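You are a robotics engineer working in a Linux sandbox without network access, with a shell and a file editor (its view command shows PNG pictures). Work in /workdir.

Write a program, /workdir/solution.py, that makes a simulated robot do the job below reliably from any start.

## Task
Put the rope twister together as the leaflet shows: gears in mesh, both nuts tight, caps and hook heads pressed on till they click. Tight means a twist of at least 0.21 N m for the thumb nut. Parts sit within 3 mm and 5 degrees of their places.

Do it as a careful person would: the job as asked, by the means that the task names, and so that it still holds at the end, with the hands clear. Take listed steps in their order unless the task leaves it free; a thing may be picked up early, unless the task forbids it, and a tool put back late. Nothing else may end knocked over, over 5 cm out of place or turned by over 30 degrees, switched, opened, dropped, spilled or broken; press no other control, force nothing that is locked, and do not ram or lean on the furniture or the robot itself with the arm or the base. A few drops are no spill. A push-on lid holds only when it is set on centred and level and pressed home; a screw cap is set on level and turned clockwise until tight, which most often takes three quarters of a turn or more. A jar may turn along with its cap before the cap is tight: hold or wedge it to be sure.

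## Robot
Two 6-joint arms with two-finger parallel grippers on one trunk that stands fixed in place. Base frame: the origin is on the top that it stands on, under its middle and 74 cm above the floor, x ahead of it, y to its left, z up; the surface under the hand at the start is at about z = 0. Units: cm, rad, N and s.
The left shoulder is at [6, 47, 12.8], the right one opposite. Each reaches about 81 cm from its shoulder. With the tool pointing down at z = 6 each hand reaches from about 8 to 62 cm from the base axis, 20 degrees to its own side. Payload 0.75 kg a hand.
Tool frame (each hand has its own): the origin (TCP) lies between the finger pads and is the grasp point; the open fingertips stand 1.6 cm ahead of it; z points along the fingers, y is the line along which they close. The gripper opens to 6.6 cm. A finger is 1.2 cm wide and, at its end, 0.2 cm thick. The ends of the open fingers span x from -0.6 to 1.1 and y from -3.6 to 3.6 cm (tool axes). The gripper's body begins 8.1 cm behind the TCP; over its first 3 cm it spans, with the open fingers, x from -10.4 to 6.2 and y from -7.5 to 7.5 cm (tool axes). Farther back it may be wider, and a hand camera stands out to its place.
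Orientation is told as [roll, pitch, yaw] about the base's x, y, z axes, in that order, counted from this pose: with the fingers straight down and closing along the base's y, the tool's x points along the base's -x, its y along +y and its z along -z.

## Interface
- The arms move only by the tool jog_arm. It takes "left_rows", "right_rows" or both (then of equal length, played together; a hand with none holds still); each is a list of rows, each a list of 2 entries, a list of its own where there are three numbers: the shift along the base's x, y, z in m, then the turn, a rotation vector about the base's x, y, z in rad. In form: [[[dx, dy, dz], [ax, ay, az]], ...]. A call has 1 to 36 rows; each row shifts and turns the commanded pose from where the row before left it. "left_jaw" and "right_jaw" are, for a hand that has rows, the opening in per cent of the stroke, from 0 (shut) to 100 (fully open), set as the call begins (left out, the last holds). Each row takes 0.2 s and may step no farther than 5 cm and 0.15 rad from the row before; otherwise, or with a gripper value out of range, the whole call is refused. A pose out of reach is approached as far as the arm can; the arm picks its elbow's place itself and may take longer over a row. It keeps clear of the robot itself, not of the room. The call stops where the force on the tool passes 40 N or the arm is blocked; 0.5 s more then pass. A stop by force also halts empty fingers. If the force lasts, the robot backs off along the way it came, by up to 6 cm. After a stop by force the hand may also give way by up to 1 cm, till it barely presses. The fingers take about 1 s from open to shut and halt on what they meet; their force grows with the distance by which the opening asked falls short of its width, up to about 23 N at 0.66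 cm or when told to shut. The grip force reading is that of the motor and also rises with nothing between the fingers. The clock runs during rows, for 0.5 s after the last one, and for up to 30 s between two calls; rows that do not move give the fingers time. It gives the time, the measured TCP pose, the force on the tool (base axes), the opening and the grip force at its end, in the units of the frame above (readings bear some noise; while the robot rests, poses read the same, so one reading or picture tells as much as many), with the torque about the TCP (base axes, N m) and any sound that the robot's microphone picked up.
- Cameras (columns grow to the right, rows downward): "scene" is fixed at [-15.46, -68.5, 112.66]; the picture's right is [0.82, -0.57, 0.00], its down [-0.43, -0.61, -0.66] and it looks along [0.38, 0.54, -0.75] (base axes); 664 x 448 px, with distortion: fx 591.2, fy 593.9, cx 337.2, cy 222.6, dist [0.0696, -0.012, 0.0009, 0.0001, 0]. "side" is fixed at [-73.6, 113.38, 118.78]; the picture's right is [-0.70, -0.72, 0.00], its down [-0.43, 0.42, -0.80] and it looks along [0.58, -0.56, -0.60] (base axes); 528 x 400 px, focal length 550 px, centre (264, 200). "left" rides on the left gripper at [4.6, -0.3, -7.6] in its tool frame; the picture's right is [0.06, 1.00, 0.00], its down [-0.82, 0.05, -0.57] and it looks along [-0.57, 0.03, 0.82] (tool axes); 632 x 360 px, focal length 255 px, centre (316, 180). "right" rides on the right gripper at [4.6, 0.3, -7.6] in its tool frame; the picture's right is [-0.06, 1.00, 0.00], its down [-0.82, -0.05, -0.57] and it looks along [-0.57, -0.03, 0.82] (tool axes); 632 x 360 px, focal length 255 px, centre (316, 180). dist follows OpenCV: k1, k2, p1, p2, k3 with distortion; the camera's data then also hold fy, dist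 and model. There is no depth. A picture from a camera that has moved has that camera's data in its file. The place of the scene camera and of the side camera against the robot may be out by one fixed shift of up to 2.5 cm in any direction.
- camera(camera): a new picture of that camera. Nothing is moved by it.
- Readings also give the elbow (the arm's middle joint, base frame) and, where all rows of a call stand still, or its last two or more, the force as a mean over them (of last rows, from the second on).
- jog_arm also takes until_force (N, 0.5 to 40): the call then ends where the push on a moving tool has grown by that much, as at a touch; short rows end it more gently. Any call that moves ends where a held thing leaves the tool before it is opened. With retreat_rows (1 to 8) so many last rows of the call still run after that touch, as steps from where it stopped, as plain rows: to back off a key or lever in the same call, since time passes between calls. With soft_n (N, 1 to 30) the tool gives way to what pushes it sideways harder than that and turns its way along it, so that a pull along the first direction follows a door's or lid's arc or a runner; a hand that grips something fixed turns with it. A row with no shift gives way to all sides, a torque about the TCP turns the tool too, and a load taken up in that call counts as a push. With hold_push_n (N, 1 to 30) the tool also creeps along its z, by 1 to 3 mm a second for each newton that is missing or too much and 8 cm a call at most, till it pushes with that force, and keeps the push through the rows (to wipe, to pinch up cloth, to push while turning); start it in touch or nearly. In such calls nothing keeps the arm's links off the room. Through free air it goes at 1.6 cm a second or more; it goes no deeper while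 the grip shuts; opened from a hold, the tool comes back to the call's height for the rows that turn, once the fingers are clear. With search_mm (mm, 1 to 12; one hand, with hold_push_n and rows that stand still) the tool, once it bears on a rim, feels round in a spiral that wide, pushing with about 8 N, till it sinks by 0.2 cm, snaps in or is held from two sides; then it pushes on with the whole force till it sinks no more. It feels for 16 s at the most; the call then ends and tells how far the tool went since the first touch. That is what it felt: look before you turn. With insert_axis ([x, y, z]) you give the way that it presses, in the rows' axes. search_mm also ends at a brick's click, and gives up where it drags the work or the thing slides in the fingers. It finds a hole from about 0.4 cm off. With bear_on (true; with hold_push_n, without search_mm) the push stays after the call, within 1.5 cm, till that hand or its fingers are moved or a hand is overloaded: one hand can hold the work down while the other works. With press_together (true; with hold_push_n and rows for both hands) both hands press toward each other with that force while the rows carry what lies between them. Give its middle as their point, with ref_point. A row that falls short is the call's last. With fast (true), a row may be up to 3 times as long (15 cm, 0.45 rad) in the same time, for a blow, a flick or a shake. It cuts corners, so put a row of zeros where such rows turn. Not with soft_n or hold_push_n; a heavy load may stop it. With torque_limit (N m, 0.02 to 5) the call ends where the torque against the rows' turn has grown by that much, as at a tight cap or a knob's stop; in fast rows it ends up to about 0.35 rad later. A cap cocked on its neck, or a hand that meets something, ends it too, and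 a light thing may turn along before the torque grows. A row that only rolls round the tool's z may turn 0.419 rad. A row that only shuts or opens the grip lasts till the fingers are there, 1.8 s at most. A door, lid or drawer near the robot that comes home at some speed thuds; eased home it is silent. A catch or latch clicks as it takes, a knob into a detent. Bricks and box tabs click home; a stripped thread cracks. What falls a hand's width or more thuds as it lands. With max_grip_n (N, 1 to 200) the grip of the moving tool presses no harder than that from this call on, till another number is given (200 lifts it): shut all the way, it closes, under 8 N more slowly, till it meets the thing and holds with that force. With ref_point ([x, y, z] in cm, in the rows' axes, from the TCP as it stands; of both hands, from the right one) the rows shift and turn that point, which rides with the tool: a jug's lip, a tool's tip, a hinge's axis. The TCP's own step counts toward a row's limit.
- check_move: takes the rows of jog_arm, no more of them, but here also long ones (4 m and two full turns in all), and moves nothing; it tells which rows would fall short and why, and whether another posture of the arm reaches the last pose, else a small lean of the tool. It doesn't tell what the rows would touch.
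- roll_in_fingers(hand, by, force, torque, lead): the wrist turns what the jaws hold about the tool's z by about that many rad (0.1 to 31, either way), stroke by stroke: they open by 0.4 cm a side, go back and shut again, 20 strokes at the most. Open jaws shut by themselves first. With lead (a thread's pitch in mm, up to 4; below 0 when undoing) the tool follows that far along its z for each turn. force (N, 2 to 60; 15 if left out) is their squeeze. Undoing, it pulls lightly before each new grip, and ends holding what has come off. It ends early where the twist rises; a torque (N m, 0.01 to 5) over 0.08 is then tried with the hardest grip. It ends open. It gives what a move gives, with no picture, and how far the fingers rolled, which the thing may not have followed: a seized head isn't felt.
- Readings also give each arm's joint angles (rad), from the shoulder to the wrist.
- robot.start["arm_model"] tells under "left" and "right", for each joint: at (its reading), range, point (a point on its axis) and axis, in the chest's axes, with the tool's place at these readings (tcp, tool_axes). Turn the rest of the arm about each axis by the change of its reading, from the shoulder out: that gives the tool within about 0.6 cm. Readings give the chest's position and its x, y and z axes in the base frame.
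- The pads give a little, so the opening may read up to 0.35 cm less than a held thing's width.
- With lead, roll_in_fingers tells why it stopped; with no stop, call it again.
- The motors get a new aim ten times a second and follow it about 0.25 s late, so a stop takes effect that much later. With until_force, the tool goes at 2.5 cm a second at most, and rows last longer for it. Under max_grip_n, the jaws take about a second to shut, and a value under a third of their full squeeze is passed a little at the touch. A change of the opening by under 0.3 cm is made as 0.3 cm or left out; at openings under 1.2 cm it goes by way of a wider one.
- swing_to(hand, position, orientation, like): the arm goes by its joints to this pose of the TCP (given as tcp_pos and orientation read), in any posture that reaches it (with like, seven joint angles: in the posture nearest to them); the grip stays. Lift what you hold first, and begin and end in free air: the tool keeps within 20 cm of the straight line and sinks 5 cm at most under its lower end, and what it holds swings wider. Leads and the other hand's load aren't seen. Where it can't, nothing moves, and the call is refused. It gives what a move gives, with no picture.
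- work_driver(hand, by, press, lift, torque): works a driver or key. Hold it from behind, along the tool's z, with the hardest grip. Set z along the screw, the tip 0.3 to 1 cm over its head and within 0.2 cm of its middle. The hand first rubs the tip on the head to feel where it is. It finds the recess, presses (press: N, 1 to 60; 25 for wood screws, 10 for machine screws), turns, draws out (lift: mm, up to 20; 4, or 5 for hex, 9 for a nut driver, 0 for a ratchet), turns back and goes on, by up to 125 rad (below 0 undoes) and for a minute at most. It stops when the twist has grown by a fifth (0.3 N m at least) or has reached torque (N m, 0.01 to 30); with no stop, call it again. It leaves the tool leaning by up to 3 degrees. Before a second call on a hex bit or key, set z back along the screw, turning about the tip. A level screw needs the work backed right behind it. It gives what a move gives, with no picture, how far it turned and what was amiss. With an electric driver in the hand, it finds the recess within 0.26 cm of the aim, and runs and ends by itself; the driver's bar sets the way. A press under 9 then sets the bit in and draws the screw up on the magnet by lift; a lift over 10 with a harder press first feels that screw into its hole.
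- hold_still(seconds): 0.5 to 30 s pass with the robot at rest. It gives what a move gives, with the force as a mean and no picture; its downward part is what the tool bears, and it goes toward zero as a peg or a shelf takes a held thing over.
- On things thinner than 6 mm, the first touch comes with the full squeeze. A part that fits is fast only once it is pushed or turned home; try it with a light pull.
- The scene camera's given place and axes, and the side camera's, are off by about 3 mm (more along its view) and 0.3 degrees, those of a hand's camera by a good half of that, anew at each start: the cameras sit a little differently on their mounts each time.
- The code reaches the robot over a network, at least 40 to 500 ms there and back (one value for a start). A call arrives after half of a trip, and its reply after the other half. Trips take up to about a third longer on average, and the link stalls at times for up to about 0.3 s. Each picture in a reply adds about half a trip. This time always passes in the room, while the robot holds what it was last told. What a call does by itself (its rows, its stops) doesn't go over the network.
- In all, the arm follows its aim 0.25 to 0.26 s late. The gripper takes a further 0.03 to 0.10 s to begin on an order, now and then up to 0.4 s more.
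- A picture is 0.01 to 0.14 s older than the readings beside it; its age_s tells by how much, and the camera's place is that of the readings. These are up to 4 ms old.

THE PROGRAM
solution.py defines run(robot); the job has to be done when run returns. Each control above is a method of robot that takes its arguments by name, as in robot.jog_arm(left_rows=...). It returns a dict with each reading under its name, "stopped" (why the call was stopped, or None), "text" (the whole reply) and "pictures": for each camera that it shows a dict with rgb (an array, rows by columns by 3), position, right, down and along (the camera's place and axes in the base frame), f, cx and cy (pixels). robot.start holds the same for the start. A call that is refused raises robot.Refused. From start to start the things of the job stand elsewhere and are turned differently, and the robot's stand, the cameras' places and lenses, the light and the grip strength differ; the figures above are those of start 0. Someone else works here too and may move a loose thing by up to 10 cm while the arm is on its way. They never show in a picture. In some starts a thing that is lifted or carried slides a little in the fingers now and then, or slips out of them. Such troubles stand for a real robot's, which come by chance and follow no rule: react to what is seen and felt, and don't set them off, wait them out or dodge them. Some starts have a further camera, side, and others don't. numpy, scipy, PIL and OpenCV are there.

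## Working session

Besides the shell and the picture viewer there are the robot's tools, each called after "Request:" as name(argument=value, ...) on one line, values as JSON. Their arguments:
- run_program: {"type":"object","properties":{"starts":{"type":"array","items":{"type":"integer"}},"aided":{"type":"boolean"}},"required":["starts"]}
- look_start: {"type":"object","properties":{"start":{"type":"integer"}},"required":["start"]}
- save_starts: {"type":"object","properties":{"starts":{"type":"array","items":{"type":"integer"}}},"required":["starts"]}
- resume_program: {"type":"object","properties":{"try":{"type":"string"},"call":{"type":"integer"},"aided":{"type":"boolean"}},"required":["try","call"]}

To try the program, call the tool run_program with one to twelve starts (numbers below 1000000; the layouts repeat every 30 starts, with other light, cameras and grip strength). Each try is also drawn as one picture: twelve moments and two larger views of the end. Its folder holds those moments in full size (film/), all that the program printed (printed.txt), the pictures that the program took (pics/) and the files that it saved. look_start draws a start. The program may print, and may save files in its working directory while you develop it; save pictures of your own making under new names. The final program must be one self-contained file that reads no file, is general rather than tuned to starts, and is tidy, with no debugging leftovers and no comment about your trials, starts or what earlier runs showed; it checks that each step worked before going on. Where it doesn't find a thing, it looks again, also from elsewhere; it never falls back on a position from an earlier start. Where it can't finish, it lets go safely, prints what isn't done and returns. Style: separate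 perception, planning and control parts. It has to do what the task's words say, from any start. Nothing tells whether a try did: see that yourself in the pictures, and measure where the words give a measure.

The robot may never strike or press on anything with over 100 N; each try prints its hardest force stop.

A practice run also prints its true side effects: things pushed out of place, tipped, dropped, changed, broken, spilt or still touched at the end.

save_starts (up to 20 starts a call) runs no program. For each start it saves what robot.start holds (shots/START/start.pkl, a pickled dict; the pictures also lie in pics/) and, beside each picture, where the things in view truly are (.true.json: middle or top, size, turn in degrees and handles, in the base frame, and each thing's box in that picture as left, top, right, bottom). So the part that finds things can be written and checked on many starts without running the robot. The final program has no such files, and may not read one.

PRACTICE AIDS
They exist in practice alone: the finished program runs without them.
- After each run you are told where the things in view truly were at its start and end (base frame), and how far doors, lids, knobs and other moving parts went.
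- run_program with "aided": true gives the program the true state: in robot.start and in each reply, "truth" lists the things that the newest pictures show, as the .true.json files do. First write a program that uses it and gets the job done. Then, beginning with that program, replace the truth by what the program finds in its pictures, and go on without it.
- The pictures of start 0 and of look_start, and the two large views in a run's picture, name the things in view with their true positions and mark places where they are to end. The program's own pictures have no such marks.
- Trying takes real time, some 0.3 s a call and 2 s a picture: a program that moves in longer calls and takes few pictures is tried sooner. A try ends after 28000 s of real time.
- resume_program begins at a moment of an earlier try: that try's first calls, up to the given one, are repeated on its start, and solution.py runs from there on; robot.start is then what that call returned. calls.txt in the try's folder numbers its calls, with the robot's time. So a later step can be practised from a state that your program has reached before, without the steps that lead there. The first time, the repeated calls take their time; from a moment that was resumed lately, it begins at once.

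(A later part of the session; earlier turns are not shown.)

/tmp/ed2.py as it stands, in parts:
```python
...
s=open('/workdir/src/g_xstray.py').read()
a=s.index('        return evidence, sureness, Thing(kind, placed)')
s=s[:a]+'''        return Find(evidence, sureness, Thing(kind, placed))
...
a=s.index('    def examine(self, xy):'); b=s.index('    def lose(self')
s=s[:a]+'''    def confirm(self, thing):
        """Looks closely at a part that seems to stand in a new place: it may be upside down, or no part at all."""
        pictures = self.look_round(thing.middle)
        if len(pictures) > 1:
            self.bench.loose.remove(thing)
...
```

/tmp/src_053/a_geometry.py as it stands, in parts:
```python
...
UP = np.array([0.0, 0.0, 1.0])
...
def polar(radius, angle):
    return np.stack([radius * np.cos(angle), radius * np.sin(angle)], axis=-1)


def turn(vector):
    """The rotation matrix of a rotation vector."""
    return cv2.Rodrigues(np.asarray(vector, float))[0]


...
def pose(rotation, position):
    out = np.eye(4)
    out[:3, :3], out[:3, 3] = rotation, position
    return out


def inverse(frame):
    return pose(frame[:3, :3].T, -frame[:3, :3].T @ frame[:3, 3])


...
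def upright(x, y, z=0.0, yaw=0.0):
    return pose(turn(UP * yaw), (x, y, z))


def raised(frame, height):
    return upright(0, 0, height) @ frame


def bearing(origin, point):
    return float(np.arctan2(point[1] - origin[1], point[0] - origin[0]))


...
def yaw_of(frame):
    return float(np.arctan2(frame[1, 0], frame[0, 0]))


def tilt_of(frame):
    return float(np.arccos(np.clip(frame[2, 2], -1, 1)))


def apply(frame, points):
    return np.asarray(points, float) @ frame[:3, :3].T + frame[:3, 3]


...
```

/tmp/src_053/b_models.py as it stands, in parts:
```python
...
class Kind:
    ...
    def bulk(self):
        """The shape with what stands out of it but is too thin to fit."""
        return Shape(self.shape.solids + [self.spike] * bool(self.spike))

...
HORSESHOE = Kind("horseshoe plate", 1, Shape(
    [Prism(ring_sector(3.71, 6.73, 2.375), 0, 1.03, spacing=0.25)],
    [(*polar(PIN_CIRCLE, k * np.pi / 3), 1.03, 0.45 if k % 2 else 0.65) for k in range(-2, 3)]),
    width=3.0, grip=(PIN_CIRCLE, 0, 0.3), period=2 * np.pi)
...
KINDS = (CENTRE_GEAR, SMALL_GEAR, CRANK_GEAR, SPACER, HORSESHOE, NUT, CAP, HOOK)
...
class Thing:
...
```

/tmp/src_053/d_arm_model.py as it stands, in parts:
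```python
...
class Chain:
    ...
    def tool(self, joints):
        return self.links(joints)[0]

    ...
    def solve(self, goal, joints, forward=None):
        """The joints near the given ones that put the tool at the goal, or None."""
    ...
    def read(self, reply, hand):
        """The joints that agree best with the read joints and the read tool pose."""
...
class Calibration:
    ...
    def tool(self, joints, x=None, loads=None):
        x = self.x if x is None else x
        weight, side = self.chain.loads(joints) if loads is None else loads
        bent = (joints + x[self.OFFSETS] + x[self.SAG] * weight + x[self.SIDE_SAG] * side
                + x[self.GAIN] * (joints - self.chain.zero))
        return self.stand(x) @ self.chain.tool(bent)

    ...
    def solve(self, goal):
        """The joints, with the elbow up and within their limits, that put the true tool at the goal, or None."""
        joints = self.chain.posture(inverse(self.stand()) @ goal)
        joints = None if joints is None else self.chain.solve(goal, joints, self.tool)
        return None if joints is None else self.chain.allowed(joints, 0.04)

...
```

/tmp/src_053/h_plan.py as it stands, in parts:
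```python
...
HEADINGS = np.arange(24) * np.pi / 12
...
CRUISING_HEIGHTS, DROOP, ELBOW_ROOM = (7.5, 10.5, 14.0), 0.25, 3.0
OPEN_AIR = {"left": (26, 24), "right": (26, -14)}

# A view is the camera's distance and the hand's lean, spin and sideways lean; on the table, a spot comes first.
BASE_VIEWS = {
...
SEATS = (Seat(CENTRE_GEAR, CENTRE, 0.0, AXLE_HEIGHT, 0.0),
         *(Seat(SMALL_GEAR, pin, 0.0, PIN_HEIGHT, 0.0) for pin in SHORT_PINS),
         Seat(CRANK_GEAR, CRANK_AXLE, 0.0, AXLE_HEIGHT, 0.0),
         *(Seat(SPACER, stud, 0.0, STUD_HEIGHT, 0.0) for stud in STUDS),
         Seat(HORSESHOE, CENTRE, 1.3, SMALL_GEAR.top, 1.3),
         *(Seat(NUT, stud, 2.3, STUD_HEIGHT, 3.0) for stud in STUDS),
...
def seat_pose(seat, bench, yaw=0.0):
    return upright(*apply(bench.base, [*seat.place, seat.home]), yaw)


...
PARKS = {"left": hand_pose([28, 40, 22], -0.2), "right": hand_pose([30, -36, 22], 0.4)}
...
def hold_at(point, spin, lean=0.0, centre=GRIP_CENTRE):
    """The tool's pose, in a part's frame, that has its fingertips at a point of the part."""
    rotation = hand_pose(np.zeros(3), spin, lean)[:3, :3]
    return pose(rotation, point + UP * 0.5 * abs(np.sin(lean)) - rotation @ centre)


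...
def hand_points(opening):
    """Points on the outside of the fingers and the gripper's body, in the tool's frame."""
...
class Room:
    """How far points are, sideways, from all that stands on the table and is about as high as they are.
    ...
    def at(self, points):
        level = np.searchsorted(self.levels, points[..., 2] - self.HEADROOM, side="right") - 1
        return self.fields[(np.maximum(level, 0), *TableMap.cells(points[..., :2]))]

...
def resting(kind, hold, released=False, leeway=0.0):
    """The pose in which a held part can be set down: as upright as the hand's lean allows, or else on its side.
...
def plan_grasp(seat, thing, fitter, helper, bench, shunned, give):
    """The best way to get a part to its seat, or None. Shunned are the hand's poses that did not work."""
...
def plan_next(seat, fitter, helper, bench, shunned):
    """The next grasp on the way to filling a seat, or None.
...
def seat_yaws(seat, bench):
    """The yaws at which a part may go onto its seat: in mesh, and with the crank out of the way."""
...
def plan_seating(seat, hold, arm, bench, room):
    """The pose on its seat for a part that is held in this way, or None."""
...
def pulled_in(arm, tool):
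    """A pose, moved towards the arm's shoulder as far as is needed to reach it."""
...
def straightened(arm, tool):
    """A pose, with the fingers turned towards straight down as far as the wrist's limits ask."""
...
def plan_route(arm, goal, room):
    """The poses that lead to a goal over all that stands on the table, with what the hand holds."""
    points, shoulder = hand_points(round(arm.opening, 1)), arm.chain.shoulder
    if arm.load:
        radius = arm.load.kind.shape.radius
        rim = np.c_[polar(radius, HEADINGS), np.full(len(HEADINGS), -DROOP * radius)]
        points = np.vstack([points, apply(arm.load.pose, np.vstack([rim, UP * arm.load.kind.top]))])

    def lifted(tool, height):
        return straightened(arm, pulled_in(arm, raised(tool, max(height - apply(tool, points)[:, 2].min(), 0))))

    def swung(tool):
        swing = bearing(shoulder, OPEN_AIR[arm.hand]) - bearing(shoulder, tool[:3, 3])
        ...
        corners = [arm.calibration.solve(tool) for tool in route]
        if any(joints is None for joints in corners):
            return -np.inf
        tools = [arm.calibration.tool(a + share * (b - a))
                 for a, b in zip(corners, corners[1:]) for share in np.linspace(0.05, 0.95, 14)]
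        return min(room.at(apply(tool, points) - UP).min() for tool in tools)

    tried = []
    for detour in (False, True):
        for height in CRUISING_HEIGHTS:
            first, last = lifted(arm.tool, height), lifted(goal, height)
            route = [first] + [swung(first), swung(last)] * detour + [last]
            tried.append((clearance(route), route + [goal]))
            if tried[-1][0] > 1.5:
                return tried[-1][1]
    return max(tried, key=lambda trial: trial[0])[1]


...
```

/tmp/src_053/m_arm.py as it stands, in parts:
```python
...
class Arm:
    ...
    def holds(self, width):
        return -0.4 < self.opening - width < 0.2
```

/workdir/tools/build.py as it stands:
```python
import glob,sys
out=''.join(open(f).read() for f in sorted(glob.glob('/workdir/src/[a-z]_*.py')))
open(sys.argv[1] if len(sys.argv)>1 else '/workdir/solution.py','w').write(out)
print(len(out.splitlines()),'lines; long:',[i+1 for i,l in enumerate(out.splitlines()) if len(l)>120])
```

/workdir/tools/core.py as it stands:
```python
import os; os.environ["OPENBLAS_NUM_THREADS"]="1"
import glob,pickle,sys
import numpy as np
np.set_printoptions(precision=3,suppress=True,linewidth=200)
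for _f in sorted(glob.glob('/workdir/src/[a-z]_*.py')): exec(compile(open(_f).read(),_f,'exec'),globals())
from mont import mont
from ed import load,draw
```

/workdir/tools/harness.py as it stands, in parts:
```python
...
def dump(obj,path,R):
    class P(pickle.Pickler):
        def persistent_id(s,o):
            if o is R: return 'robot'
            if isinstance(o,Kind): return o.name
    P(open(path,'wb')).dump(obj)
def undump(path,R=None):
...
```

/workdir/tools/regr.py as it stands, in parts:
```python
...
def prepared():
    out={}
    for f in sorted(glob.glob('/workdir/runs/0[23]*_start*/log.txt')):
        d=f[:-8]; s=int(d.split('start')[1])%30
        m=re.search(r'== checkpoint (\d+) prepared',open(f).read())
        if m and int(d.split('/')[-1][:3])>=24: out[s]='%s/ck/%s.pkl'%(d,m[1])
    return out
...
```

```bash
cd /workdir && cat src/f_parts.py; python3 - <<'E'
import sys,glob,cv2,numpy as np,os,json
def load(run):
    fs=sorted((int(os.path.basename(f).split('_')[0]),f) for f in glob.glob('/workdir/runs/%s/pics/*.png'%run))
    fs=[f for n,f in fs if n>0]
    cams=[int(l.split()[0]) for l in open('/workdir/runs/%s/calls.txt'%run) if l.split()[-1]=='camera']
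    return dict(zip(cams,fs))
D=load('055_start356')
ims=[]
for k in (306,308,379,388,393,400):
    im=cv2.imread(D[k]); im=np.clip(255*(im/255.)**0.7,0,255).astype(np.uint8)
    j=json.load(open(D[k][:-4]+'.json')); print(k,D[k].split('/')[-1],j['position'],j['right'],j['along'])
    cv2.putText(im,'c%d'%k,(5,15),0,.5,(0,0,255),1); ims.append(im)
cv2.imwrite('/tmp/a.png',np.vstack([np.hstack(ims[i:i+2]) for i in (0,2,4)]))
E
```

```text
# ======================================================================================
# Perception: the parts that stand on the table
# ======================================================================================

class TableMap:
    """How little each spot of the table looks like bare table, as voted by several pictures."""

    CELL, CORNER, SIZE = 0.25, np.array([-6.0, -36.0]), (332, 384)
    XY = CORNER + CELL * np.moveaxis(np.indices(SIZE), 0, -1)

    def __init__(self, pictures, base):
        self.on_base = self.inside(base, BASE_OUTLINE[0] - 0.3, BASE_OUTLINE[2] + 0.3)
        votes, self.seen = np.zeros(self.SIZE), np.zeros(self.SIZE)
        for picture in pictures:
            odd, weight = self.vote(picture)
            votes, self.seen = votes + odd * weight, self.seen + weight
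        self.odd = (votes / (self.seen + 0.02)).astype(np.float32)

    @classmethod
    def inside(cls, frame, low, high):
        """Which cells lie in a rectangle that is given in a frame."""
        local = (cls.XY - frame[:2, 3]) @ frame[:2, :2]
        return np.all((local > low) & (local < high), axis=-1)

    @classmethod
    def within(cls, centre, radius):
        return np.linalg.norm(cls.XY - centre, axis=-1) < radius

    @classmethod
    def cells(cls, xy):
        index = np.rint(np.clip((xy - cls.CORNER) / cls.CELL, 0, np.array(cls.SIZE) - 1)).astype(int)
        return index[..., 0], index[..., 1]

    def vote(self, picture):
        points = np.c_[self.XY.reshape(-1, 2), np.full(self.on_base.size, 0.6)]
        weight = picture.quality(points).reshape(self.SIZE)
        if np.sum(weight[~self.on_base] > 0.1) < 100:
            return 0.0, 0.0
        pixels = picture.pixels(points).reshape(*self.SIZE, 2)
        colour = np.log(picture.smooth + 15)
        light = colour.mean(axis=2)
        chroma = picture.sample(pixels, colour - light[..., None])
        chroma -= np.median(chroma[(weight > 0.1) & ~self.on_base], axis=0)
        levels = np.clip((light - 2.7) * 87, 0, 255).astype(np.uint8)
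        contrast = cv2.morphologyEx(cv2.absdiff(levels, cv2.medianBlur(levels, 51)), cv2.MORPH_CLOSE, np.ones((5, 5)))
        odd = np.maximum(np.linalg.norm(chroma, axis=2) / 0.1, picture.sample(pixels, contrast) / 10) - 0.45
        return np.clip(odd, 0, 1), weight

    def contrast(self, within, around):
        """By how much the cells under one mask stand out from those under another, at each cell."""
        kernel = (within / within.sum() - around / around.sum()).astype(np.float32)
        return cv2.filter2D(self.odd, -1, kernel, borderType=cv2.BORDER_CONSTANT)

    def spots(self, inner, outer, favour=0.0):
        """The middles of whatever looks like a ring or disc with these radii, the clearest and most favoured first."""
        span = int((outer + 2.2) / self.CELL)
        radius = self.CELL * np.hypot(*np.mgrid[-span:span + 1, -span:span + 1])
        around = (radius > outer + 1.0) & (radius < outer + 2.0) | (radius < inner - 0.8)
        score = self.contrast((radius >= inner) & (radius <= outer), around)
        peaks = (score >= cv2.dilate(score, np.ones((span + 1,) * 2, np.uint8))) & (score > 0.3) & ~self.on_base
        return self.XY[peaks][np.argsort(-(score + favour)[peaks])]

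    def find_leaflet(self):
        """The frame at the middle of the leaflet's foot, with x pointing into it, or None."""
        span = int((LEAFLET_WIDTH / 2 + 4) / self.CELL)
        offsets = self.CELL * np.moveaxis(np.mgrid[-span:span + 1, -span:span + 1], 0, -1)
        found = []
        for yaw in np.linspace(-0.15, 0.15, 11):
            depth, aside = np.moveaxis(offsets @ turn(UP * yaw)[:2, :2], -1, 0)
            beyond = np.maximum(-depth, np.abs(aside) - LEAFLET_WIDTH / 2)
            near = depth < 6
            score = self.contrast(near & (beyond < 0.3) & (beyond > -0.7), near & (beyond > 1.2) & (beyond < 2.5))
            score[self.on_base] = 0
            found.append((score.max(), upright(*self.XY.reshape(-1, 2)[score.argmax()], 0, yaw)))
        score, frame = max(found, key=lambda trial: trial[0])
        return frame if score > 0.45 else None


SIZE_CLASSES = (((3.7, 6.7), (HORSESHOE,)),
                ((0.0, 3.4), (CENTRE_GEAR, CRANK_GEAR)),
                ((0.0, 1.0), (SMALL_GEAR, NUT, HOOK, SPACER, CAP)))


def best_views(pictures, xy, radius, count):
    """The pictures that show most of a disc on the table best."""
    rim = np.c_[xy + polar(radius, np.arange(12) * np.pi / 6), np.ones(12)]
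    qualities = [picture.quality(rim) for picture in pictures]
    merits = [q.mean() * np.mean(q > 0) ** 3 * (np.mean(q > 0) > 0.45) for q in qualities]
    return [pictures[i] for i in np.argsort(merits)[::-1][:count] if merits[i] > 0.02]


def has_tone(kind, picture, placed):
    """Whether a part that stands there has its kind's colour. Where the sun bleaches its top, its side keeps it."""
    def colour(radius, angles, height):
        pixels = picture.pixels(apply(placed, np.c_[polar(radius, angles), np.full(len(angles), height)]))
        return np.median(np.log(np.maximum(picture.sample(pixels[None])[0], 0) + 15), axis=0)

    around = np.arange(16) * np.pi / 8
    facing = bearing(placed[:2, 3], picture.pose[:2, 3]) - yaw_of(placed) + np.linspace(-1, 1, 16)
    table = colour(kind.shape.radius + 1.2, around, 0)
    top = colour(0.36 * kind.width, around, kind.shape.height) - table
    side = colour(0.5 * kind.width, facing, kind.shape.height / 2) - table
    tone = top.mean(), max(top[0] - top[2], side[0] - side[2])
    return all(low < value < high for value, (low, high) in zip(tone, kind.tone))


def recognise(kinds, views, xy, blockers):
    """The score and the thing that explain best what stands near a spot."""
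    def scored(kind, picture, guess, reach, yaws):
        found = search_near(kind, picture, guess, reach, yaws, blockers)
        if found is None:
            return 0.0, guess
        return found[0].support - 0.25 * (not has_tone(kind, picture, found[1])), found[1]

    first = [(*scored(kind, views[0], upright(*xy), 1.4, yaw_trials(kind)), kind) for kind in kinds]
    results = []
    for score, placed, kind in sorted(first, key=lambda trial: -trial[0])[:2]:
        standing = upright(*placed[:2, 3], 0, yaw_of(placed))
        others = [scored(kind, view, standing, 0.5, [0.0])[0] for view in views[1:] if score > 0.35]
        results.append((np.mean([score, max(others, default=score - 0.05)]), Thing(kind, standing)))
    return max(results, key=lambda result: result[0])


def find_parts(pictures, table, bench, wanted):
    """The parts that the pictures show standing on the table, as many of each kind as are wanted at most."""
    found = []
    for (inner, outer), kinds in SIZE_CLASSES:
        for xy in table.spots(inner, outer):
            sure = [thing.kind for score, thing in found if score > 0.8]
            if all(sure.count(kind) >= wanted[kind] for kind in kinds):
                break
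            views = best_views(pictures, xy, outer + 0.6, 3)
            if views and bench.is_free(xy) and not any(thing.covers(xy, 0.6) for _, thing in found):
                score, thing = recognise(kinds, views, xy, bench.blockers)
                if score > 0.66 and not any(other.covers(thing.xy, 0.6) for _, other in found):
                    found.append((score, thing))
    found.sort(key=lambda result: -result[0])
    return [thing for kind in KINDS for thing in [thing for _, thing in found if thing.kind is kind][:wanted[kind]]]
306 348_left.png [43.4, 48.67, 16.21] [-0.0828, 0.9944, -0.0663] [0.549, -0.01, -0.8358]
308 350_left.png [43.3, 48.76, 11.3] [-0.0831, 0.9949, -0.0575] [0.5317, -0.0046, -0.847]
379 426_left.png [52.44, 47.78, 14.93] [-0.0043, 0.998, -0.0629] [0.5276, -0.0511, -0.848]
388 436_left.png [52.43, 47.82, 14.05] [-0.0085, 0.9984, -0.0572] [0.5404, -0.0436, -0.8403]
393 441_left.png [39.48, 46.22, 14.09] [-0.2067, 0.9777, -0.038] [0.523, 0.0775, -0.8488]
400 448_left.png [28.91, 20.22, 24.91] [0.7067, 0.7058, -0.0492] [0.3564, -0.4153, -0.837]
```

View /tmp/a.png

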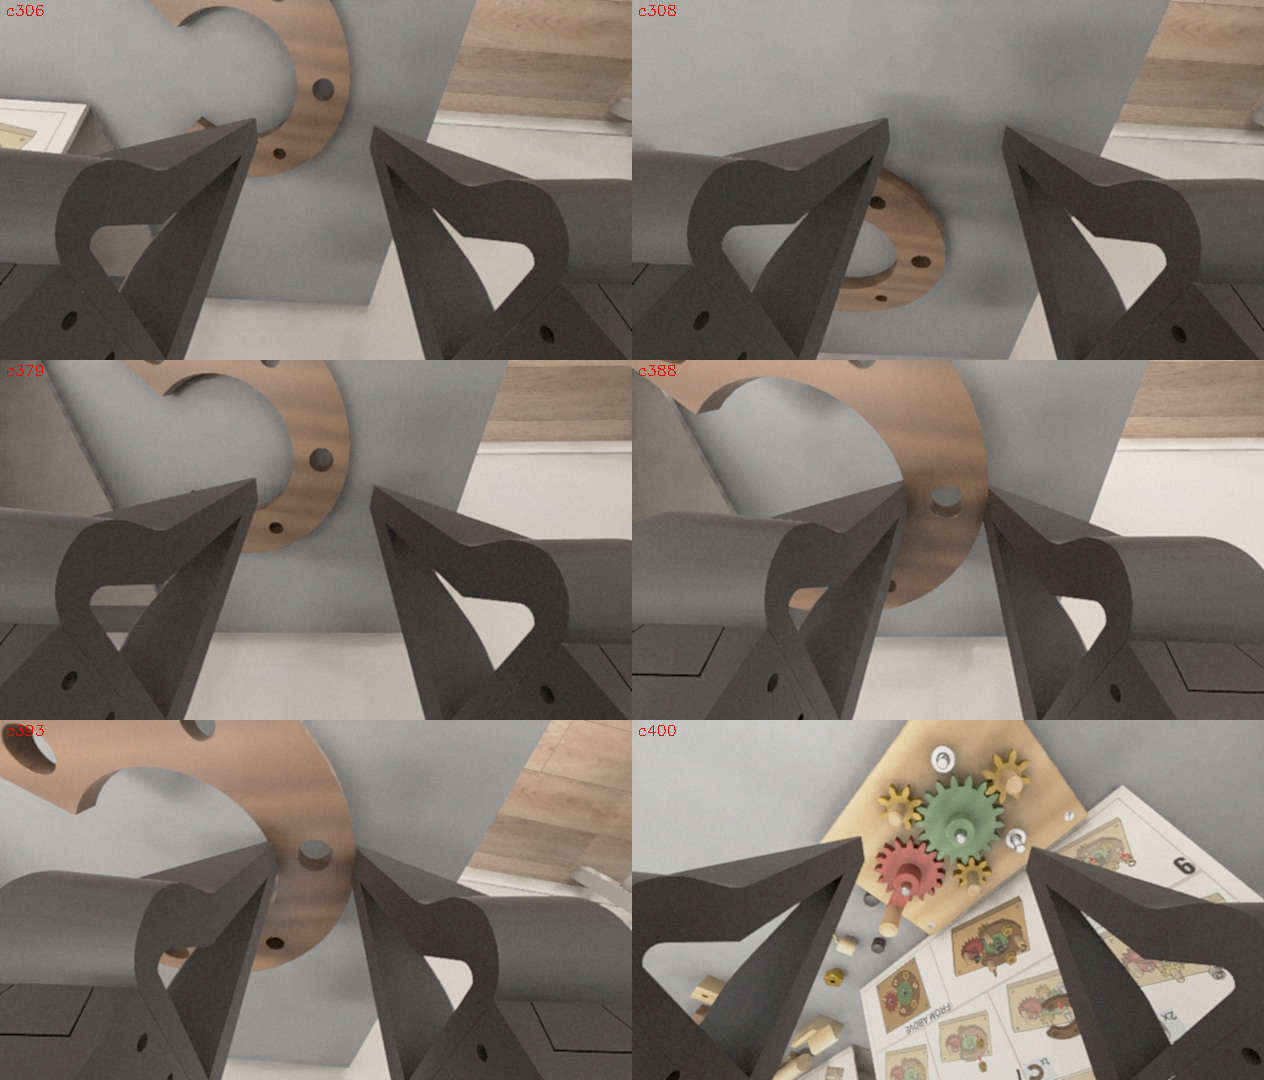

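```bash
cd /workdir; cat tools/regr.py; sed -n 1,200p tools/harness.py | grep -n "def \|class " ; grep -n "LEAFLET\|WALL_DEPTH\|WORK_SPAN" src/b_models.py; grep -n "class Load" -A28 src/g_watch.py; ls -d runs/0{36,42}_start*/ck | head -30; nproc
```

```text
"""Offline planning of a whole assembly from 'prepared' checkpoints."""
import sys; sys.path.insert(0,'/workdir/tools')
from harness import *
import multiprocessing as mp
def prepared():
    out={}
    for f in sorted(glob.glob('/workdir/runs/0[23]*_start*/log.txt')):
        d=f[:-8]; s=int(d.split('start')[1])%30
        m=re.search(r'== checkpoint (\d+) prepared',open(f).read())
        if m and int(d.split('/')[-1][:3])>=24: out[s]='%s/ck/%s.pkl'%(d,m[1])
    return out
def one(item):
    s,f=item; a=undump(f); b=a.bench; t0=time.time()
    out='%d lf%.0f,%.0f views %d %d:'%(s,*b.leaflet[:2,3],*[len(survey_poses(x,b,Room(b),1)) for x in (a.fitter,a.helper)])
    for seat in SEATS:
        out+=' '
        for _ in range(3):
            g=plan_next(seat,a.fitter,a.helper,b,[])
            if g is None: out+='NONE(%s)'%seat.kind.name; break
            b.loose.remove(g.thing)
            if g.cost>(0.9 if g.spot is None else 3) or g.opening-g.width<1: out+='%s%.1f%s'%(seat.kind.name[:2],g.cost,'n'*(g.opening-g.width<1))
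            if g.spot is None:
                T=plan_seating(seat,g.hold,a.fitter,b,Room(b)); b.fitted.append(Thing(seat.kind,T)); out+='.'; break
            out+=g.arm.hand[0]; b.loose.append(Thing(seat.kind,g.spot))
    return out.replace(' .','.')+' (%.0fs)'%(time.time()-t0)
if __name__=='__main__':
    P=prepared()
    for o in mp.Pool(2).imap(one,[(s,P[s]) for s in ([int(x) for x in sys.argv[1:]] or sorted(P))]): print(o,flush=True)
3:class Logged:
4:    def __init__(s,robot,first=0):
6:    def say(s,*a): print(*a,file=s.f)
7:    def __getattr__(s,name):
9:        def call(**kw):
26:def dump(obj,path,R):
27:    class P(pickle.Pickler):
28:        def persistent_id(s,o):
32:def undump(path,R=None):
33:    class U(pickle.Unpickler):
34:        def persistent_load(s,p): return R if p=='robot' else NAMED[p]
41:def checkpoint(obj,R,tag=''):
43:def record_pictures(R):
45:    def look2(s):
47:    def loc2(s,p):
51:def guarded(fn,robot,first=0):
57:def recorded(run):
63:def picture(run,r):
68:def dots(im,p,S,T,col=(255,0,0),blockers=(),s=1):
70:def snap(p,items,name,s=2):
260:WORK_SPAN = 42.0
261:LEAFLET_WIDTH, LEAFLET_HEIGHT, LEAFLET_SLOPE = 42.0, 26.5, 2.0
262:NEXT_LEAFLET, WALL_DEPTH = -44.0, 20.0
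34:class Load:
35-    """A part in the fingers, with its pose in the tool's frame.
36-
37-    Only changes in how it looks are believed, so that flaws of its model cancel. A look that was far
38-    from the pose and comes back to it is no such change."""
39-
40-    GIVE = np.array([0.2, 0.03, 0.2, 0.015, 0.06, 0.04])
41-    CHANCE_EDGES, FLAW = 8, 0.15
42-
43-    def __init__(self, kind, width, held, picture, mount):
44-        self.kind, self.width, self.pose, self.mount = kind, width, held, mount
45-        self.amount, self.look = self.fit(picture, held, (6, 4, 3, 2, 1.5, 1.5))
46-
47-    @property
48-    def precarious(self):
49-        """Whether the part has slid so far that the fingertips hold it by its very end."""
50-        left = self.kind.end - apply(inverse(self.pose), GRIP_CENTRE)[2]
51-        return tilt_of(-self.pose) < 0.85 and left < 0.42 * (self.kind.end - self.kind.grip[2])
52-
53-    @staticmethod
54-    def moved(held, step):
55-        """A pose after a shift and a turn about the place where the fingers pinch."""
56-        pinch = upright(*(GRIP_CENTRE - UP * 0.5))
57-        return pinch @ nudge(step) @ inverse(pinch) @ held
58-
59-    @staticmethod
60-    def gap(held, other):
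61-        return norm(difference(held, other) * (1, 1, 1, 2, 2, 1))
62-
runs/036_start120/ck
runs/036_start121/ck
runs/036_start122/ck
runs/036_start125/ck
runs/036_start133/ck
runs/036_start134/ck
runs/036_start135/ck
runs/036_start136/ck
runs/036_start137/ck
runs/036_start142/ck
runs/036_start146/ck
runs/036_start148/ck
runs/042_start248/ck
runs/042_start250/ck
runs/042_start251/ck
runs/042_start252/ck
runs/042_start258/ck
runs/042_start259/ck
runs/042_start260/ck
runs/042_start261/ck
runs/042_start263/ck
runs/042_start264/ck
runs/042_start265/ck
runs/042_start269/ck
2
```

```bash
cd /workdir && cat > tools/routes.py <<'E'
"""Offline check of the routes to and from parts that were moved towards the leaflet."""
import sys; sys.path.insert(0,'/workdir/tools')
from harness import *
from regr import prepared
from types import SimpleNamespace as NS
import multiprocessing as mp
def true_points(arm):
    P=hand_points(round(arm.opening,1))
    if arm.load:
        own=np.vstack([np.c_[s.outline,np.full(len(s.outline),z)] for s in arm.load.kind.bulk.solids for z in (s.low,s.high)])
        P=np.vstack([P,apply(arm.load.pose,own)])
    return P
def judge(arm,route,room):
    J=[arm.joints]+[arm.calibration.solve(t) for t in route]
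    if any(j is None for j in J): return np.array([-99.])
    P=true_points(arm)
    return np.array([min(room.at(apply(arm.calibration.tool(a+k*(b-a)),P)).min() for k in np.linspace(0,1,25)) for a,b in zip(J,J[1:])])
def fixtures_room(b):
    return Room(NS(ground=b.fixtures,loose=[],fitted=[],base=b.base))
def state(a,seat_index):
    b=a.bench
    for seat in SEATS[:seat_index]:
        t=next(t for t in b.loose if t.kind is seat.kind); b.loose.remove(t)
        b.fitted.append(Thing(seat.kind,seat_pose(seat,b,seat_yaws(seat,b)[0])))
def legs(a,seat,g):
    """(arm, joints, opening, load, goal, held thing gone)"""
    b,arm=a.bench,g.arm
    origin=PARKS['right'] if arm is a.helper else seat_pose(SEATS[0],b)@hold_at(UP*9,0.0)
    yield 'to',arm,arm.calibration.solve(origin),6.6,None,raised(g.tool,g.depth+4)
    b.loose.remove(g.thing)
    load=NS(kind=g.thing.kind,pose=inverse(g.hold))
    if g.spot is None: goal=raised(plan_seating(seat,g.hold,arm,b,Room(b)),seat.entry-seat.home+3.6)@g.hold
    else: goal=raised(g.spot@resting(load.kind,g.hold),4)@g.hold
    yield 'carry',arm,arm.calibration.solve(raised(g.tool,4)),g.width,load,goal
    b.loose.append(g.thing)
def run_leg(a,leg):
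    tag,arm,J,op,load,goal=leg
    if J is None: return None
    arm.joints,arm.opening,arm.load=J,op,load; t=time.time()
    route=plan_route(arm,pulled_in(arm,goal),Room(a.bench)); t=time.time()-t
    return len(route),judge(arm,route,fixtures_room(a.bench)),judge(arm,route,Room(a.bench)),t
E
cat > /tmp/t356.py <<'E'
import sys; sys.path.insert(0,'/workdir/tools')
from routes import *
a=undump(prepared()[26]); b=a.bench; state(a,7); print(b.leaflet[:2,3],np.degrees(yaw_of(b.leaflet)))
t=next(t for t in b.loose if t.kind is HORSESHOE); print(t.xy,np.degrees(yaw_of(t.pose)))
for xy in [t.xy.copy(),(52,44.2),(54,44),(56.4,43.8),(56.4,45)]:
    t.pose=upright(*xy,0,yaw_of(t.pose))
    g=plan_next(SEATS[7],a.fitter,a.helper,b,[])
    if g is None: print(xy,None); continue
    for leg in legs(a,SEATS[7],g):
        r=run_leg(a,leg); print(xy,leg[0],g.spot is None,r[0],r[1].round(1),r[2].round(1),'%.2fs'%r[3])
E
python3 /tmp/t356.py
```

```text
[50.25 14.  ] 1.7188733853924696
[48.18 44.77] 90.0670288693399
[48.18 44.77] to True 3 [9.  2.5 8.1] [9.  2.5 8.1] 0.16s
[48.18 44.77] carry True 3 [5.  2.8 9. ] [5.  2.8 9. ] 0.15s
(52, 44.2) to True 5 [9.  9.  9.  3.3 6.2] [9.  9.  9.  3.3 6.2] 0.29s
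(52, 44.2) carry True 5 [4.2 1.5 9.  9.  9. ] [4.2 1.5 9.  9.  9. ] 0.28s
(54, 44) to True 5 [9.  9.  9.  1.6 4.2] [9.  9.  9.  1.6 4.2] 0.33s
(54, 44) carry True 5 [4.  0.2 9.  9.  9. ] [4.  0.2 9.  9.  9. ] 0.33s
(56.4, 43.8) to True 5 [9.  9.  9.  0.5 2. ] [9.  9.  9.  0.5 2. ] 0.34s
(56.4, 43.8) carry True 5 [ 1.8 -1.2  9.   9.   9. ] [ 1.8 -1.2  9.   9.   9. ] 0.33s
(56.4, 45) to True 5 [9.  9.  9.  0.2 2. ] [9.  9.  9.  0.2 2. ] 0.35s
(56.4, 45) carry True 5 [ 1.8 -1.   9.   9.   9. ] [ 1.8 -1.   9.   9.   9. ] 0.33s
```

```bash
cd /workdir
cat > /tmp/mkcases.py <<'E'
import sys; sys.path.insert(0,'/workdir/tools')
from routes import *
def one(item):
    s,f=item; rng=np.random.default_rng(s); a=undump(f); b=a.bench; out=[]; t0=time.time()
    fx=fixtures_room(b)
    for i,seat in enumerate(SEATS):
        same=[t for t in b.loose if t.kind is seat.kind]
        t=max(same,key=lambda t:t.xy[0]); home=t.pose
        others=[o for o in same if o is not t]
        for o in others: b.loose.remove(o)
        trials=[home] if t.xy[0]>42 else []
        room=Room(b,t); r=t.kind.shape.radius
        for _ in range(200):
            xy=t.xy+polar(rng.uniform(5,10),rng.uniform(-1.6,1.6))
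            if xy[0]+r>49 and room.at(np.r_[xy,0][None])[0]>r+0.3 and fx.at(np.r_[xy,0][None])[0]<r+7 and len(trials)<(4 if seat.kind is HORSESHOE else 2):
                trials.append(upright(*xy,0,yaw_of(home)+rng.uniform(-.5,.5)))
        for k,T in enumerate(trials):
            t.pose=T; g=plan_grasp(seat,t,a.fitter,a.helper,b,[],0)
            if g is None: out.append(dict(s=s,i=i,xy=t.xy,none=True,moved=T is not home)); continue
            for tag,arm,J,op,load,goal in legs(a,seat,g):
                out.append(dict(s=s,i=i,xy=t.xy,none=False,moved=T is not home,tag=tag,hand=arm.hand,J=J,op=op,load=load and (KINDS.index(load.kind),load.pose),goal=goal,
                  loose=[(KINDS.index(o.kind),o.pose) for o in b.loose+others],fitted=[(KINDS.index(o.kind),o.pose) for o in b.fitted]))
        t.pose=home; b.loose+=others; b.loose.remove(t)
        b.fitted.append(Thing(seat.kind,seat_pose(seat,b,seat_yaws(seat,b)[0])))
    print(s,len(out),'%.0fs'%(time.time()-t0),end='; ',flush=True)
    return out
if __name__=='__main__':
    P=prepared(); C=[c for o in mp.Pool(2).imap(one,sorted(P.items())) for c in o]
    pickle.dump(C,open('/tmp/cases.pkl','wb')); print(len(C),'none',sum(c['none'] for c in C))
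    for c in C:
        if c['none']: print(c['s'],SEATS[c['i']].kind.name,c['xy'].round(0),c['moved'],end=' | ')
E
export OMP_NUM_THREADS=1 OPENBLAS_NUM_THREADS=1; time timeout 500 python3 /tmp/mkcases.py
```

```text
0 28 10s; 1 28 10s; 3 8 5s; 2 16 8s; 5 28 10s; 4 28 13s; 6 16 6s; 7 32 11s; 8 14 6s; 10 12 3s; 9 20 7s; 11 32 9s; 12 32 12s; 13 20 6s; 15 22 7s; 14 24 9s; 16 26 9s; 17 24 9s; 18 24 8s; 19 16 6s; 21 20 5s; 20 36 11s; 22 24 9s; 23 20 9s; 24 24 8s; 25 24 7s; 26 24 8s; 27 29 13s; 28 32 11s; 29 24 7s; 707 none 1
27 horseshoe plate [43. 43.] True | real	2m10.712s
user	3m53.122s
sys	0m2.093s
```

```bash
cd /workdir && cat > /tmp/variants.py <<'E'
import sys; sys.path.insert(0,'/workdir/tools')
from routes import *
def candidates(arm, goal, room):
    points, shoulder = hand_points(round(arm.opening, 1)), arm.chain.shoulder
    if arm.load:
        radius = arm.load.kind.shape.radius
        rim = np.c_[polar(radius, HEADINGS), np.full(len(HEADINGS), -DROOP * radius)]
        points = np.vstack([points, apply(arm.load.pose, np.vstack([rim, UP * arm.load.kind.top]))])
    def lifted(tool, height):
        return straightened(arm, pulled_in(arm, raised(tool, max(height - apply(tool, points)[:, 2].min(), 0))))
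    def swung(tool):
        swing = bearing(shoulder, OPEN_AIR[arm.hand]) - bearing(shoulder, tool[:3, 3])
        return pose(turn(UP * swing) @ tool[:3, :3], (*OPEN_AIR[arm.hand], tool[2, 3]))
    def backx(tool): return upright(min(36-tool[0,3],0),0)@tool
    def backr(tool): return upright(*polar(np.clip(tool[0,3]-36,0,20),bearing(tool[:3,3],shoulder)))@tool
    def clearance(route):
        corners = [arm.calibration.solve(tool) for tool in route]
        if any(joints is None for joints in corners): return -np.inf
        tools = [arm.calibration.tool(a + share * (b - a)) for a, b in zip(corners, corners[1:]) for share in np.linspace(0.05, 0.95, 14)]
        return min(room.at(apply(tool, points) - UP).min() for tool in tools)
    for name,f in (('direct',None),('swung',swung),('backx',backx),('backr',backr)):
        for height in CRUISING_HEIGHTS:
            first, last = lifted(arm.tool, height), lifted(goal, height)
            route = [first] + ([f(first), f(last)] if f else []) + [last]
            yield name,height,clearance(route),route+[goal]
def one(item):
    s,f=item; a=undump(f); b=a.bench; out=[]; fx=fixtures_room(b)
    for c in CASES:
        if c['s']!=s or c['none'] or c['J'] is None: continue
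        arm=a.fitter if c['hand']=='left' else a.helper
        b.loose=[Thing(KINDS[k],T) for k,T in c['loose']]; b.fitted=[Thing(KINDS[k],T) for k,T in c['fitted']]
        arm.joints,arm.opening,arm.load=c['J'],c['op'],c['load'] and NS(kind=KINDS[c['load'][0]],pose=c['load'][1])
        room=Room(b); res=[]
        for name,h,cl,route in candidates(arm,pulled_in(arm,c['goal']),room):
            if cl>1.5 and name in('direct','swung'): res=[(name,h,cl,judge(arm,route,fx))]; break
            res.append((name,h,cl,judge(arm,route,fx)))
        out.append((s,SEATS[c['i']].kind.name,c['xy'],c['moved'],c['tag'],c['hand'],res))
    return out
CASES=pickle.load(open('/tmp/cases.pkl','rb'))
if __name__=='__main__':
    R=[r for o in mp.Pool(2).imap(one,sorted(prepared().items())) for r in o]
    pickle.dump(R,open('/tmp/variants.pkl','wb'))
E
cat > /tmp/report.py <<'E'
import pickle,numpy as np
R=pickle.load(open('/tmp/variants.pkl','rb'))
def choose(res,names):
    c=[r for r in res if r[0] in names]
    return next((r for r in c if r[2]>1.5),None) or max(c,key=lambda r:r[2])
V={'old':('direct','swung'),'x':('direct','swung','backx'),'r':('direct','swung','backr'),'xr':('direct','swung','backx','backr')}
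for k,v in V.items():
    t=np.array([choose(r[-1],v)[3].min() for r in R]); m=np.array([r[3] for r in R])
    print(k,len(t),'<0',(t<0).sum(),'<0.5',(t<.5).sum(),'<1',(t<1).sum(),'unmoved <1',(t[~m]<1).sum(),'of',(~m).sum())
for r in R:
    if choose(r[-1],V['old'])[3].min()<.5 or choose(r[-1],V['x'])[3].min()<1:
        print(r[0],r[1][:6],r[2].round(0),r[3],r[4],r[5][0],' | '.join('%s %s %.0f %.1f->%s'%(k,*choose(r[-1],v)[:3],choose(r[-1],v)[3].round(1).min()) for k,v in list(V.items())[:3]))
E
export OMP_NUM_THREADS=1 OPENBLAS_NUM_THREADS=1; time timeout 550 python3 /tmp/variants.py; python3 /tmp/report.py
```

```text
old 706 <0 5 <0.5 9 <1 16 unmoved <1 0 of 216
x 706 <0 1 <0.5 4 <1 9 unmoved <1 0 of 216
r 706 <0 1 <0.5 3 <1 9 unmoved <1 0 of 216
xr 706 <0 1 <0.5 3 <1 9 unmoved <1 0 of 216
2 hook h [56. 39.] True to l old swung 14 -0.5->-0.2 | x backx 8 2.0->2.0 | r backr 8 2.2->2.0
7 small  [ 58. -12.] True to r old direct 8 2.0->0.8 | x direct 8 2.0->0.8 | r direct 8 2.0->0.8
7 small  [ 58. -12.] True carry r old swung 14 0.2->0.2 | x swung 14 0.2->0.2 | r backr 8 1.2->0.5
7 axle c [ 57. -11.] True carry r old swung 14 0.7->0.5 | x swung 14 0.7->0.5 | r backr 8 1.2->0.5
11 horses [58. 48.] True to l old swung 10 -2.5->-3.0 | x backx 8 0.5->0.5 | r backr 8 0.8->0.5
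11 horses [58. 48.] True carry l old swung 14 -1.8->0.5 | x backx 14 1.9->0.5 | r backr 14 1.6->0.5
11 horses [57. 50.] True to l old swung 14 -1.2->-0.8 | x backx 8 2.0->1.8 | r backr 8 2.0->1.8
11 axle c [ 65. -12.] True to r old direct 10 1.9->-0.5 | x direct 10 1.9->-0.5 | r direct 10 1.9->-0.5
20 thumb  [ 62. -26.] True to r old direct 14 1.9->0.9 | x direct 14 1.9->0.9 | r direct 14 1.9->0.9
23 small  [ 53. -22.] True carry r old direct 10 3.2->0.2 | x direct 10 3.2->0.2 | r direct 10 3.2->0.2
23 hook h [63. -7.] True to r old direct 14 2.3->0.2 | x direct 14 2.3->0.2 | r direct 14 2.3->0.2
26 horses [55. 47.] True to l old swung 14 -0.2->0.4 | x backx 8 2.5->1.8 | r backr 8 2.5->1.8
26 horses [55. 47.] True carry l old swung 10 -1.0->-1.0 | x backx 8 2.5->1.5 | r backr 8 2.5->1.5
real	1m30.837s
user	2m44.461s
sys	0m1.735s
```

```bash
cd /workdir && cat > /tmp/rest.py <<'E'
import sys; sys.path.insert(0,'/workdir/tools'); sys.path.insert(0,'/tmp')
from variants import *
R=pickle.load(open('/tmp/variants.pkl','rb')); P=prepared()
def choose(res,names):
    c=[r for r in res if r[0] in names]
    return next((r for r in c if r[2]>1.5),None) or max(c,key=lambda r:r[2])
for r in R:
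    ch=choose(r[-1],('direct','swung','backr'))
    if ch[3].min()<1:
        c=next(c for c in CASES if c['s']==r[0] and not c['none'] and np.allclose(c['xy'],r[2]) and c['tag']==r[4] and SEATS[c['i']].kind.name==r[1])
        a=undump(P[r[0]]); b=a.bench; arm=a.fitter if c['hand']=='left' else a.helper; fx=fixtures_room(b)
        arm.joints,arm.opening,arm.load=c['J'],c['op'],c['load'] and NS(kind=KINDS[c['load'][0]],pose=c['load'][1])
        T=pulled_in(arm,c['goal']) if r[4]=='to' else arm.tool
        pts=apply(T,true_points(arm)); d=fx.at(pts)
        print(r[0],r[1][:8],r[2].round(0),r[4],r[5],ch[:2],ch[3].round(1),'leaflet',b.leaflet[:2,3],'end pose',T[:3,3].round(1),'tilt %.2f'%tilt_of(-T),'room %.1f at'%d.min(),pts[d.argmin()].round(1))
E
python3 /tmp/rest.py
```

```text
7 small ge [ 58. -12.] to right ('direct', 7.5) [9.  0.8 0.8] leaflet [51. 12.] end pose [ 57.3 -12.4  10.9] tilt 0.75 room 0.8 at [54.5 -9.9  9.8]
7 small ge [ 58. -12.] carry right ('backr', 7.5) [0.5 0.8 9.  9.  9. ] leaflet [51. 12.] end pose [ 57.3 -12.4   7.4] tilt 0.75 room 0.8 at [58.  -9.7  4. ]
7 axle cap [ 57. -11.] carry right ('backr', 7.5) [0.5 0.8 8.7 9.  9. ] leaflet [51. 12.] end pose [ 56.7 -11.6   6.1] tilt 0.75 room 0.5 at [59.4 -9.7 19.2]
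11 horsesho [58. 48.] to left ('backr', 7.5) [9.  9.  8.7 0.5 0.5] leaflet [52. 14.] end pose [59.  43.3  7.7] tilt 0.00 room 0.5 at [60.6 35.8 12. ]
11 horsesho [58. 48.] carry left ('backr', 14.0) [0.5 1.2 8.5 9.  9. ] leaflet [52. 14.] end pose [59.  43.3  5.9] tilt 0.00 room 0.8 at [62.6 36.  14. ]
11 axle cap [ 65. -12.] to right ('direct', 10.5) [ 9.   0.8 -0.5] leaflet [52. 14.] end pose [ 64.8 -12.4   8.4] tilt 0.62 room -0.5 at [60.  -6.6 13.6]
20 thumb nu [ 62. -26.] to right ('direct', 14.0) [9.  2.1 0.9] leaflet [51.25 11.75] end pose [ 61.  -25.9   8.7] tilt 0.62 room 1.1 at [ 57.  -31.4  13.9]
23 small ge [ 53. -22.] carry right ('direct', 10.5) [0.2 1.1 4. ] leaflet [48.75 20.  ] end pose [ 52.7 -21.2   7.5] tilt 0.62 room 0.2 at [ 52.7 -23.7   4. ]
23 hook hea [63. -7.] to right ('direct', 14.0) [9.  1.2 0.2] leaflet [48.75 20.  ] end pose [62.5 -7.1 11. ] tilt 0.75 room 0.5 at [58.2 -0.9 16.1]
```

```bash
cd /workdir && cat > tools/leafmove.py <<'E'
"""How far the leaflet and the neighbouring things moved between a try's first and last film frames."""
import sys,glob,json,cv2,numpy as np,os
sift=cv2.SIFT_create(contrastThreshold=0.02)
def proj(j,P):
    d=np.array(P,float)-j['position']; z=d@j['along']
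    return np.c_[j['cx']+j['f']*(d@j['right'])/z,j['cy']+j['f']*(d@j['down'])/z],z.mean()/j['f']
for d in sorted(x for r in sys.argv[1:] for x in glob.glob('/workdir/runs/%s_start*'%r)):
    fs=sorted(glob.glob(d+'/film/*.png')); j=json.load(open(d+'/pics/000_scene.json')) if os.path.exists(d+'/pics/000_scene.json') else None
    if j is None: print(d,'no camera data'); continue
    ims=[cv2.imread(f,0) for f in fs]; F=[sift.detectAndCompute(i,None) for i in ims[:3]+ims[-1:]]
    out=[]
    for name,poly in (('leaflet',[(48,-6,0),(48,36,0),(64,36,26),(64,-6,26)]),('next',[(48,-72,0),(48,-32,0),(64,-32,26),(64,-72,26)]),('things',[(20,-36,1),(20,-26,1),(48,-26,1),(48,-36,1)])):
        px,cm=proj(j,poly); best=None
        for k,de in F[:3]:
            M=[m for m,n in cv2.BFMatcher().knnMatch(de,F[-1][1],k=2) if m.distance<0.7*n.distance and cv2.pointPolygonTest(px.astype(np.float32),k[m.queryIdx].pt,False)>0]
            s=np.array([np.hypot(*np.subtract(k[m.queryIdx].pt,F[-1][0][m.trainIdx].pt)) for m in M])
            if len(s)>=4 and (best is None or len(s)>best[0]): best=(len(s),np.median(s)*cm)
        out.append('%s %s'%(name,'-' if best is None else '%.1fcm(%d)'%best[::-1]))
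    print(os.path.basename(d),*out,sep='  ')
E
python3 tools/leafmove.py 053 054 055
```

```text
053_start325  leaflet 0.0cm(223)  next 0.0cm(66)  things 0.1cm(9)
053_start330  leaflet 0.1cm(132)  next 0.0cm(74)  things 0.4cm(22)
053_start331  leaflet 0.0cm(261)  next -  things -
053_start332  leaflet 0.0cm(260)  next 0.0cm(88)  things 0.0cm(12)
053_start333  leaflet 0.0cm(241)  next -  things -
053_start334  leaflet 0.0cm(258)  next 0.0cm(14)  things -
053_start335  leaflet 0.0cm(306)  next -  things 0.0cm(6)
053_start336  leaflet 0.0cm(365)  next -  things -
053_start337  leaflet 0.0cm(285)  next -  things -
053_start338  leaflet 0.0cm(319)  next -  things -
053_start339  leaflet 0.0cm(214)  next 0.1cm(37)  things 1.9cm(4)
053_start340  leaflet 0.0cm(255)  next -  things 0.0cm(13)
054_start341  leaflet 0.0cm(174)  next -  things -
054_start342  leaflet 0.1cm(194)  next -  things 0.1cm(10)
054_start343  leaflet 0.0cm(194)  next 0.0cm(6)  things 0.0cm(17)
054_start344  leaflet 0.0cm(221)  next 0.0cm(50)  things 0.1cm(18)
054_start345  leaflet 0.0cm(104)  next -  things -
054_start346  leaflet 0.0cm(201)  next -  things -
054_start347  leaflet 0.0cm(327)  next 0.2cm(4)  things -
054_start348  leaflet 0.0cm(251)  next -  things 0.2cm(5)
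054_start349  leaflet 0.0cm(343)  next 0.1cm(6)  things -
055_start350  leaflet 0.0cm(196)  next -  things 0.1cm(7)
055_start351  leaflet 0.0cm(148)  next 0.0cm(69)  things 0.0cm(23)
055_start352  leaflet 0.1cm(183)  next -  things 0.1cm(7)
055_start353  leaflet 0.0cm(72)  next -  things -
055_start354  leaflet 0.0cm(139)  next 0.1cm(73)  things 0.0cm(11)
055_start355  leaflet 0.0cm(261)  next 0.1cm(13)  things -
055_start356  leaflet 4.9cm(127)  next -  things -
055_start357  leaflet 0.0cm(217)  next 0.1cm(39)  things 0.1cm(8)
055_start358  leaflet 0.0cm(150)  next 0.0cm(54)  things 0.1cm(19)
055_start359  leaflet 0.0cm(260)  next 0.0cm(41)  things -
```

```bash
cd /workdir && python3 - <<'E'
p='src/h_plan.py'; s=open(p).read()
s=s.replace('''OPEN_AIR = {"left": (26, 24), "right": (26, -14)}
''','''OPEN_AIR = {"left": (26, 24), "right": (26, -14)}
OPEN_AHEAD, LONGEST_BACKING = 36.0, 20.0
''')
s=s.replace('''    """The poses that lead to a goal over all that stands on the table, with what the hand holds."""
''','''    """The poses that lead to a goal over all that stands on the table, with what the hand holds.

    If the direct way is barred, they swing through open air, or back out of the niche beside a leaflet."""
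''')
s=s.replace('''    def clearance(route):
        corners''','''    def backed(tool):
        way = np.clip(tool[0, 3] - OPEN_AHEAD, 0, LONGEST_BACKING)
        return upright(*polar(way, bearing(tool[:3, 3], shoulder))) @ tool

    def clearance(route):
        corners''')
s=s.replace('''    for detour in (False, True):
''','''    for detour in (None, swung, backed):
''')
s=s.replace('''            route = [first] + [swung(first), swung(last)] * detour + [last]
''','''            route = [first, detour(first), detour(last), last] if detour else [first, last]
''')
open(p,'w').write(s)
E
diff -r src /tmp/src_053 -x __pycache__; python3 /tmp/t356.py
```

```text
diff -r -x __pycache__ src/h_plan.py /tmp/src_053/h_plan.py
16d15
< OPEN_AHEAD, LONGEST_BACKING = 36.0, 20.0
368,370c367
<     """The poses that lead to a goal over all that stands on the table, with what the hand holds.
< 
<     If the direct way is barred, they swing through open air, or back out of the niche beside a leaflet."""
---
>     """The poses that lead to a goal over all that stands on the table, with what the hand holds."""
384,387d380
<     def backed(tool):
<         way = np.clip(tool[0, 3] - OPEN_AHEAD, 0, LONGEST_BACKING)
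<         return upright(*polar(way, bearing(tool[:3, 3], shoulder))) @ tool
< 
397c390
<     for detour in (None, swung, backed):
---
>     for detour in (False, True):
400c393
<             route = [first, detour(first), detour(last), last] if detour else [first, last]
---
>             route = [first] + [swung(first), swung(last)] * detour + [last]
[50.25 14.  ] 1.7188733853924696
[48.18 44.77] 90.0670288693399
[48.18 44.77] to True 3 [9.  2.5 8.1] [9.  2.5 8.1] 0.18s
[48.18 44.77] carry True 3 [5.  2.8 9. ] [5.  2.8 9. ] 0.18s
(52, 44.2) to True 5 [9.  9.  9.  3.3 6.2] [9.  9.  9.  3.3 6.2] 0.34s
(52, 44.2) carry True 5 [4.2 4.2 8.2 9.  9. ] [4.2 4.2 8.2 9.  9. ] 0.39s
(54, 44) to True 5 [9.  9.  9.  1.6 4.2] [9.  9.  9.  1.6 4.2] 0.34s
(54, 44) carry True 5 [4.  3.9 8.2 9.  9. ] [4.  3.9 8.2 9.  9. ] 0.47s
(56.4, 43.8) to True 5 [9.  9.  7.8 2.2 2.2] [9.  9.  7.8 2.2 2.2] 0.39s
(56.4, 43.8) carry True 5 [2.  2.2 8.  9.  9. ] [2.  2.2 8.  9.  9. ] 0.38s
(56.4, 45) to True 5 [9.  9.  7.5 2.2 2.2] [9.  9.  7.5 2.2 2.2] 0.39s
(56.4, 45) carry True 5 [2.  2.2 7.8 9.  9. ] [2.  2.2 7.8 9.  9. ] 0.39s
```

```bash
cd /workdir && python3 tools/build.py && rm -rf /tmp/src_056 && cp -r src /tmp/src_056 && cp solution.py candidate_056.py.txt && diff solution.py fallback_053.py.txt | wc -l && python3 -c "import ast;ast.parse(open('solution.py').read())" && awk 'length>120' solution.py | wc -l && grep -n "open(\|import " solution.py
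```

```text
2462 lines; long: []
21
0
6:import re
7:from collections import Counter
8:from contextlib import suppress
9:from dataclasses import dataclass, replace
10:from functools import cached_property, lru_cache
11:from itertools import islice, product
13:import cv2
14:import numpy as np
15:from scipy.spatial.transform import Rotation
```

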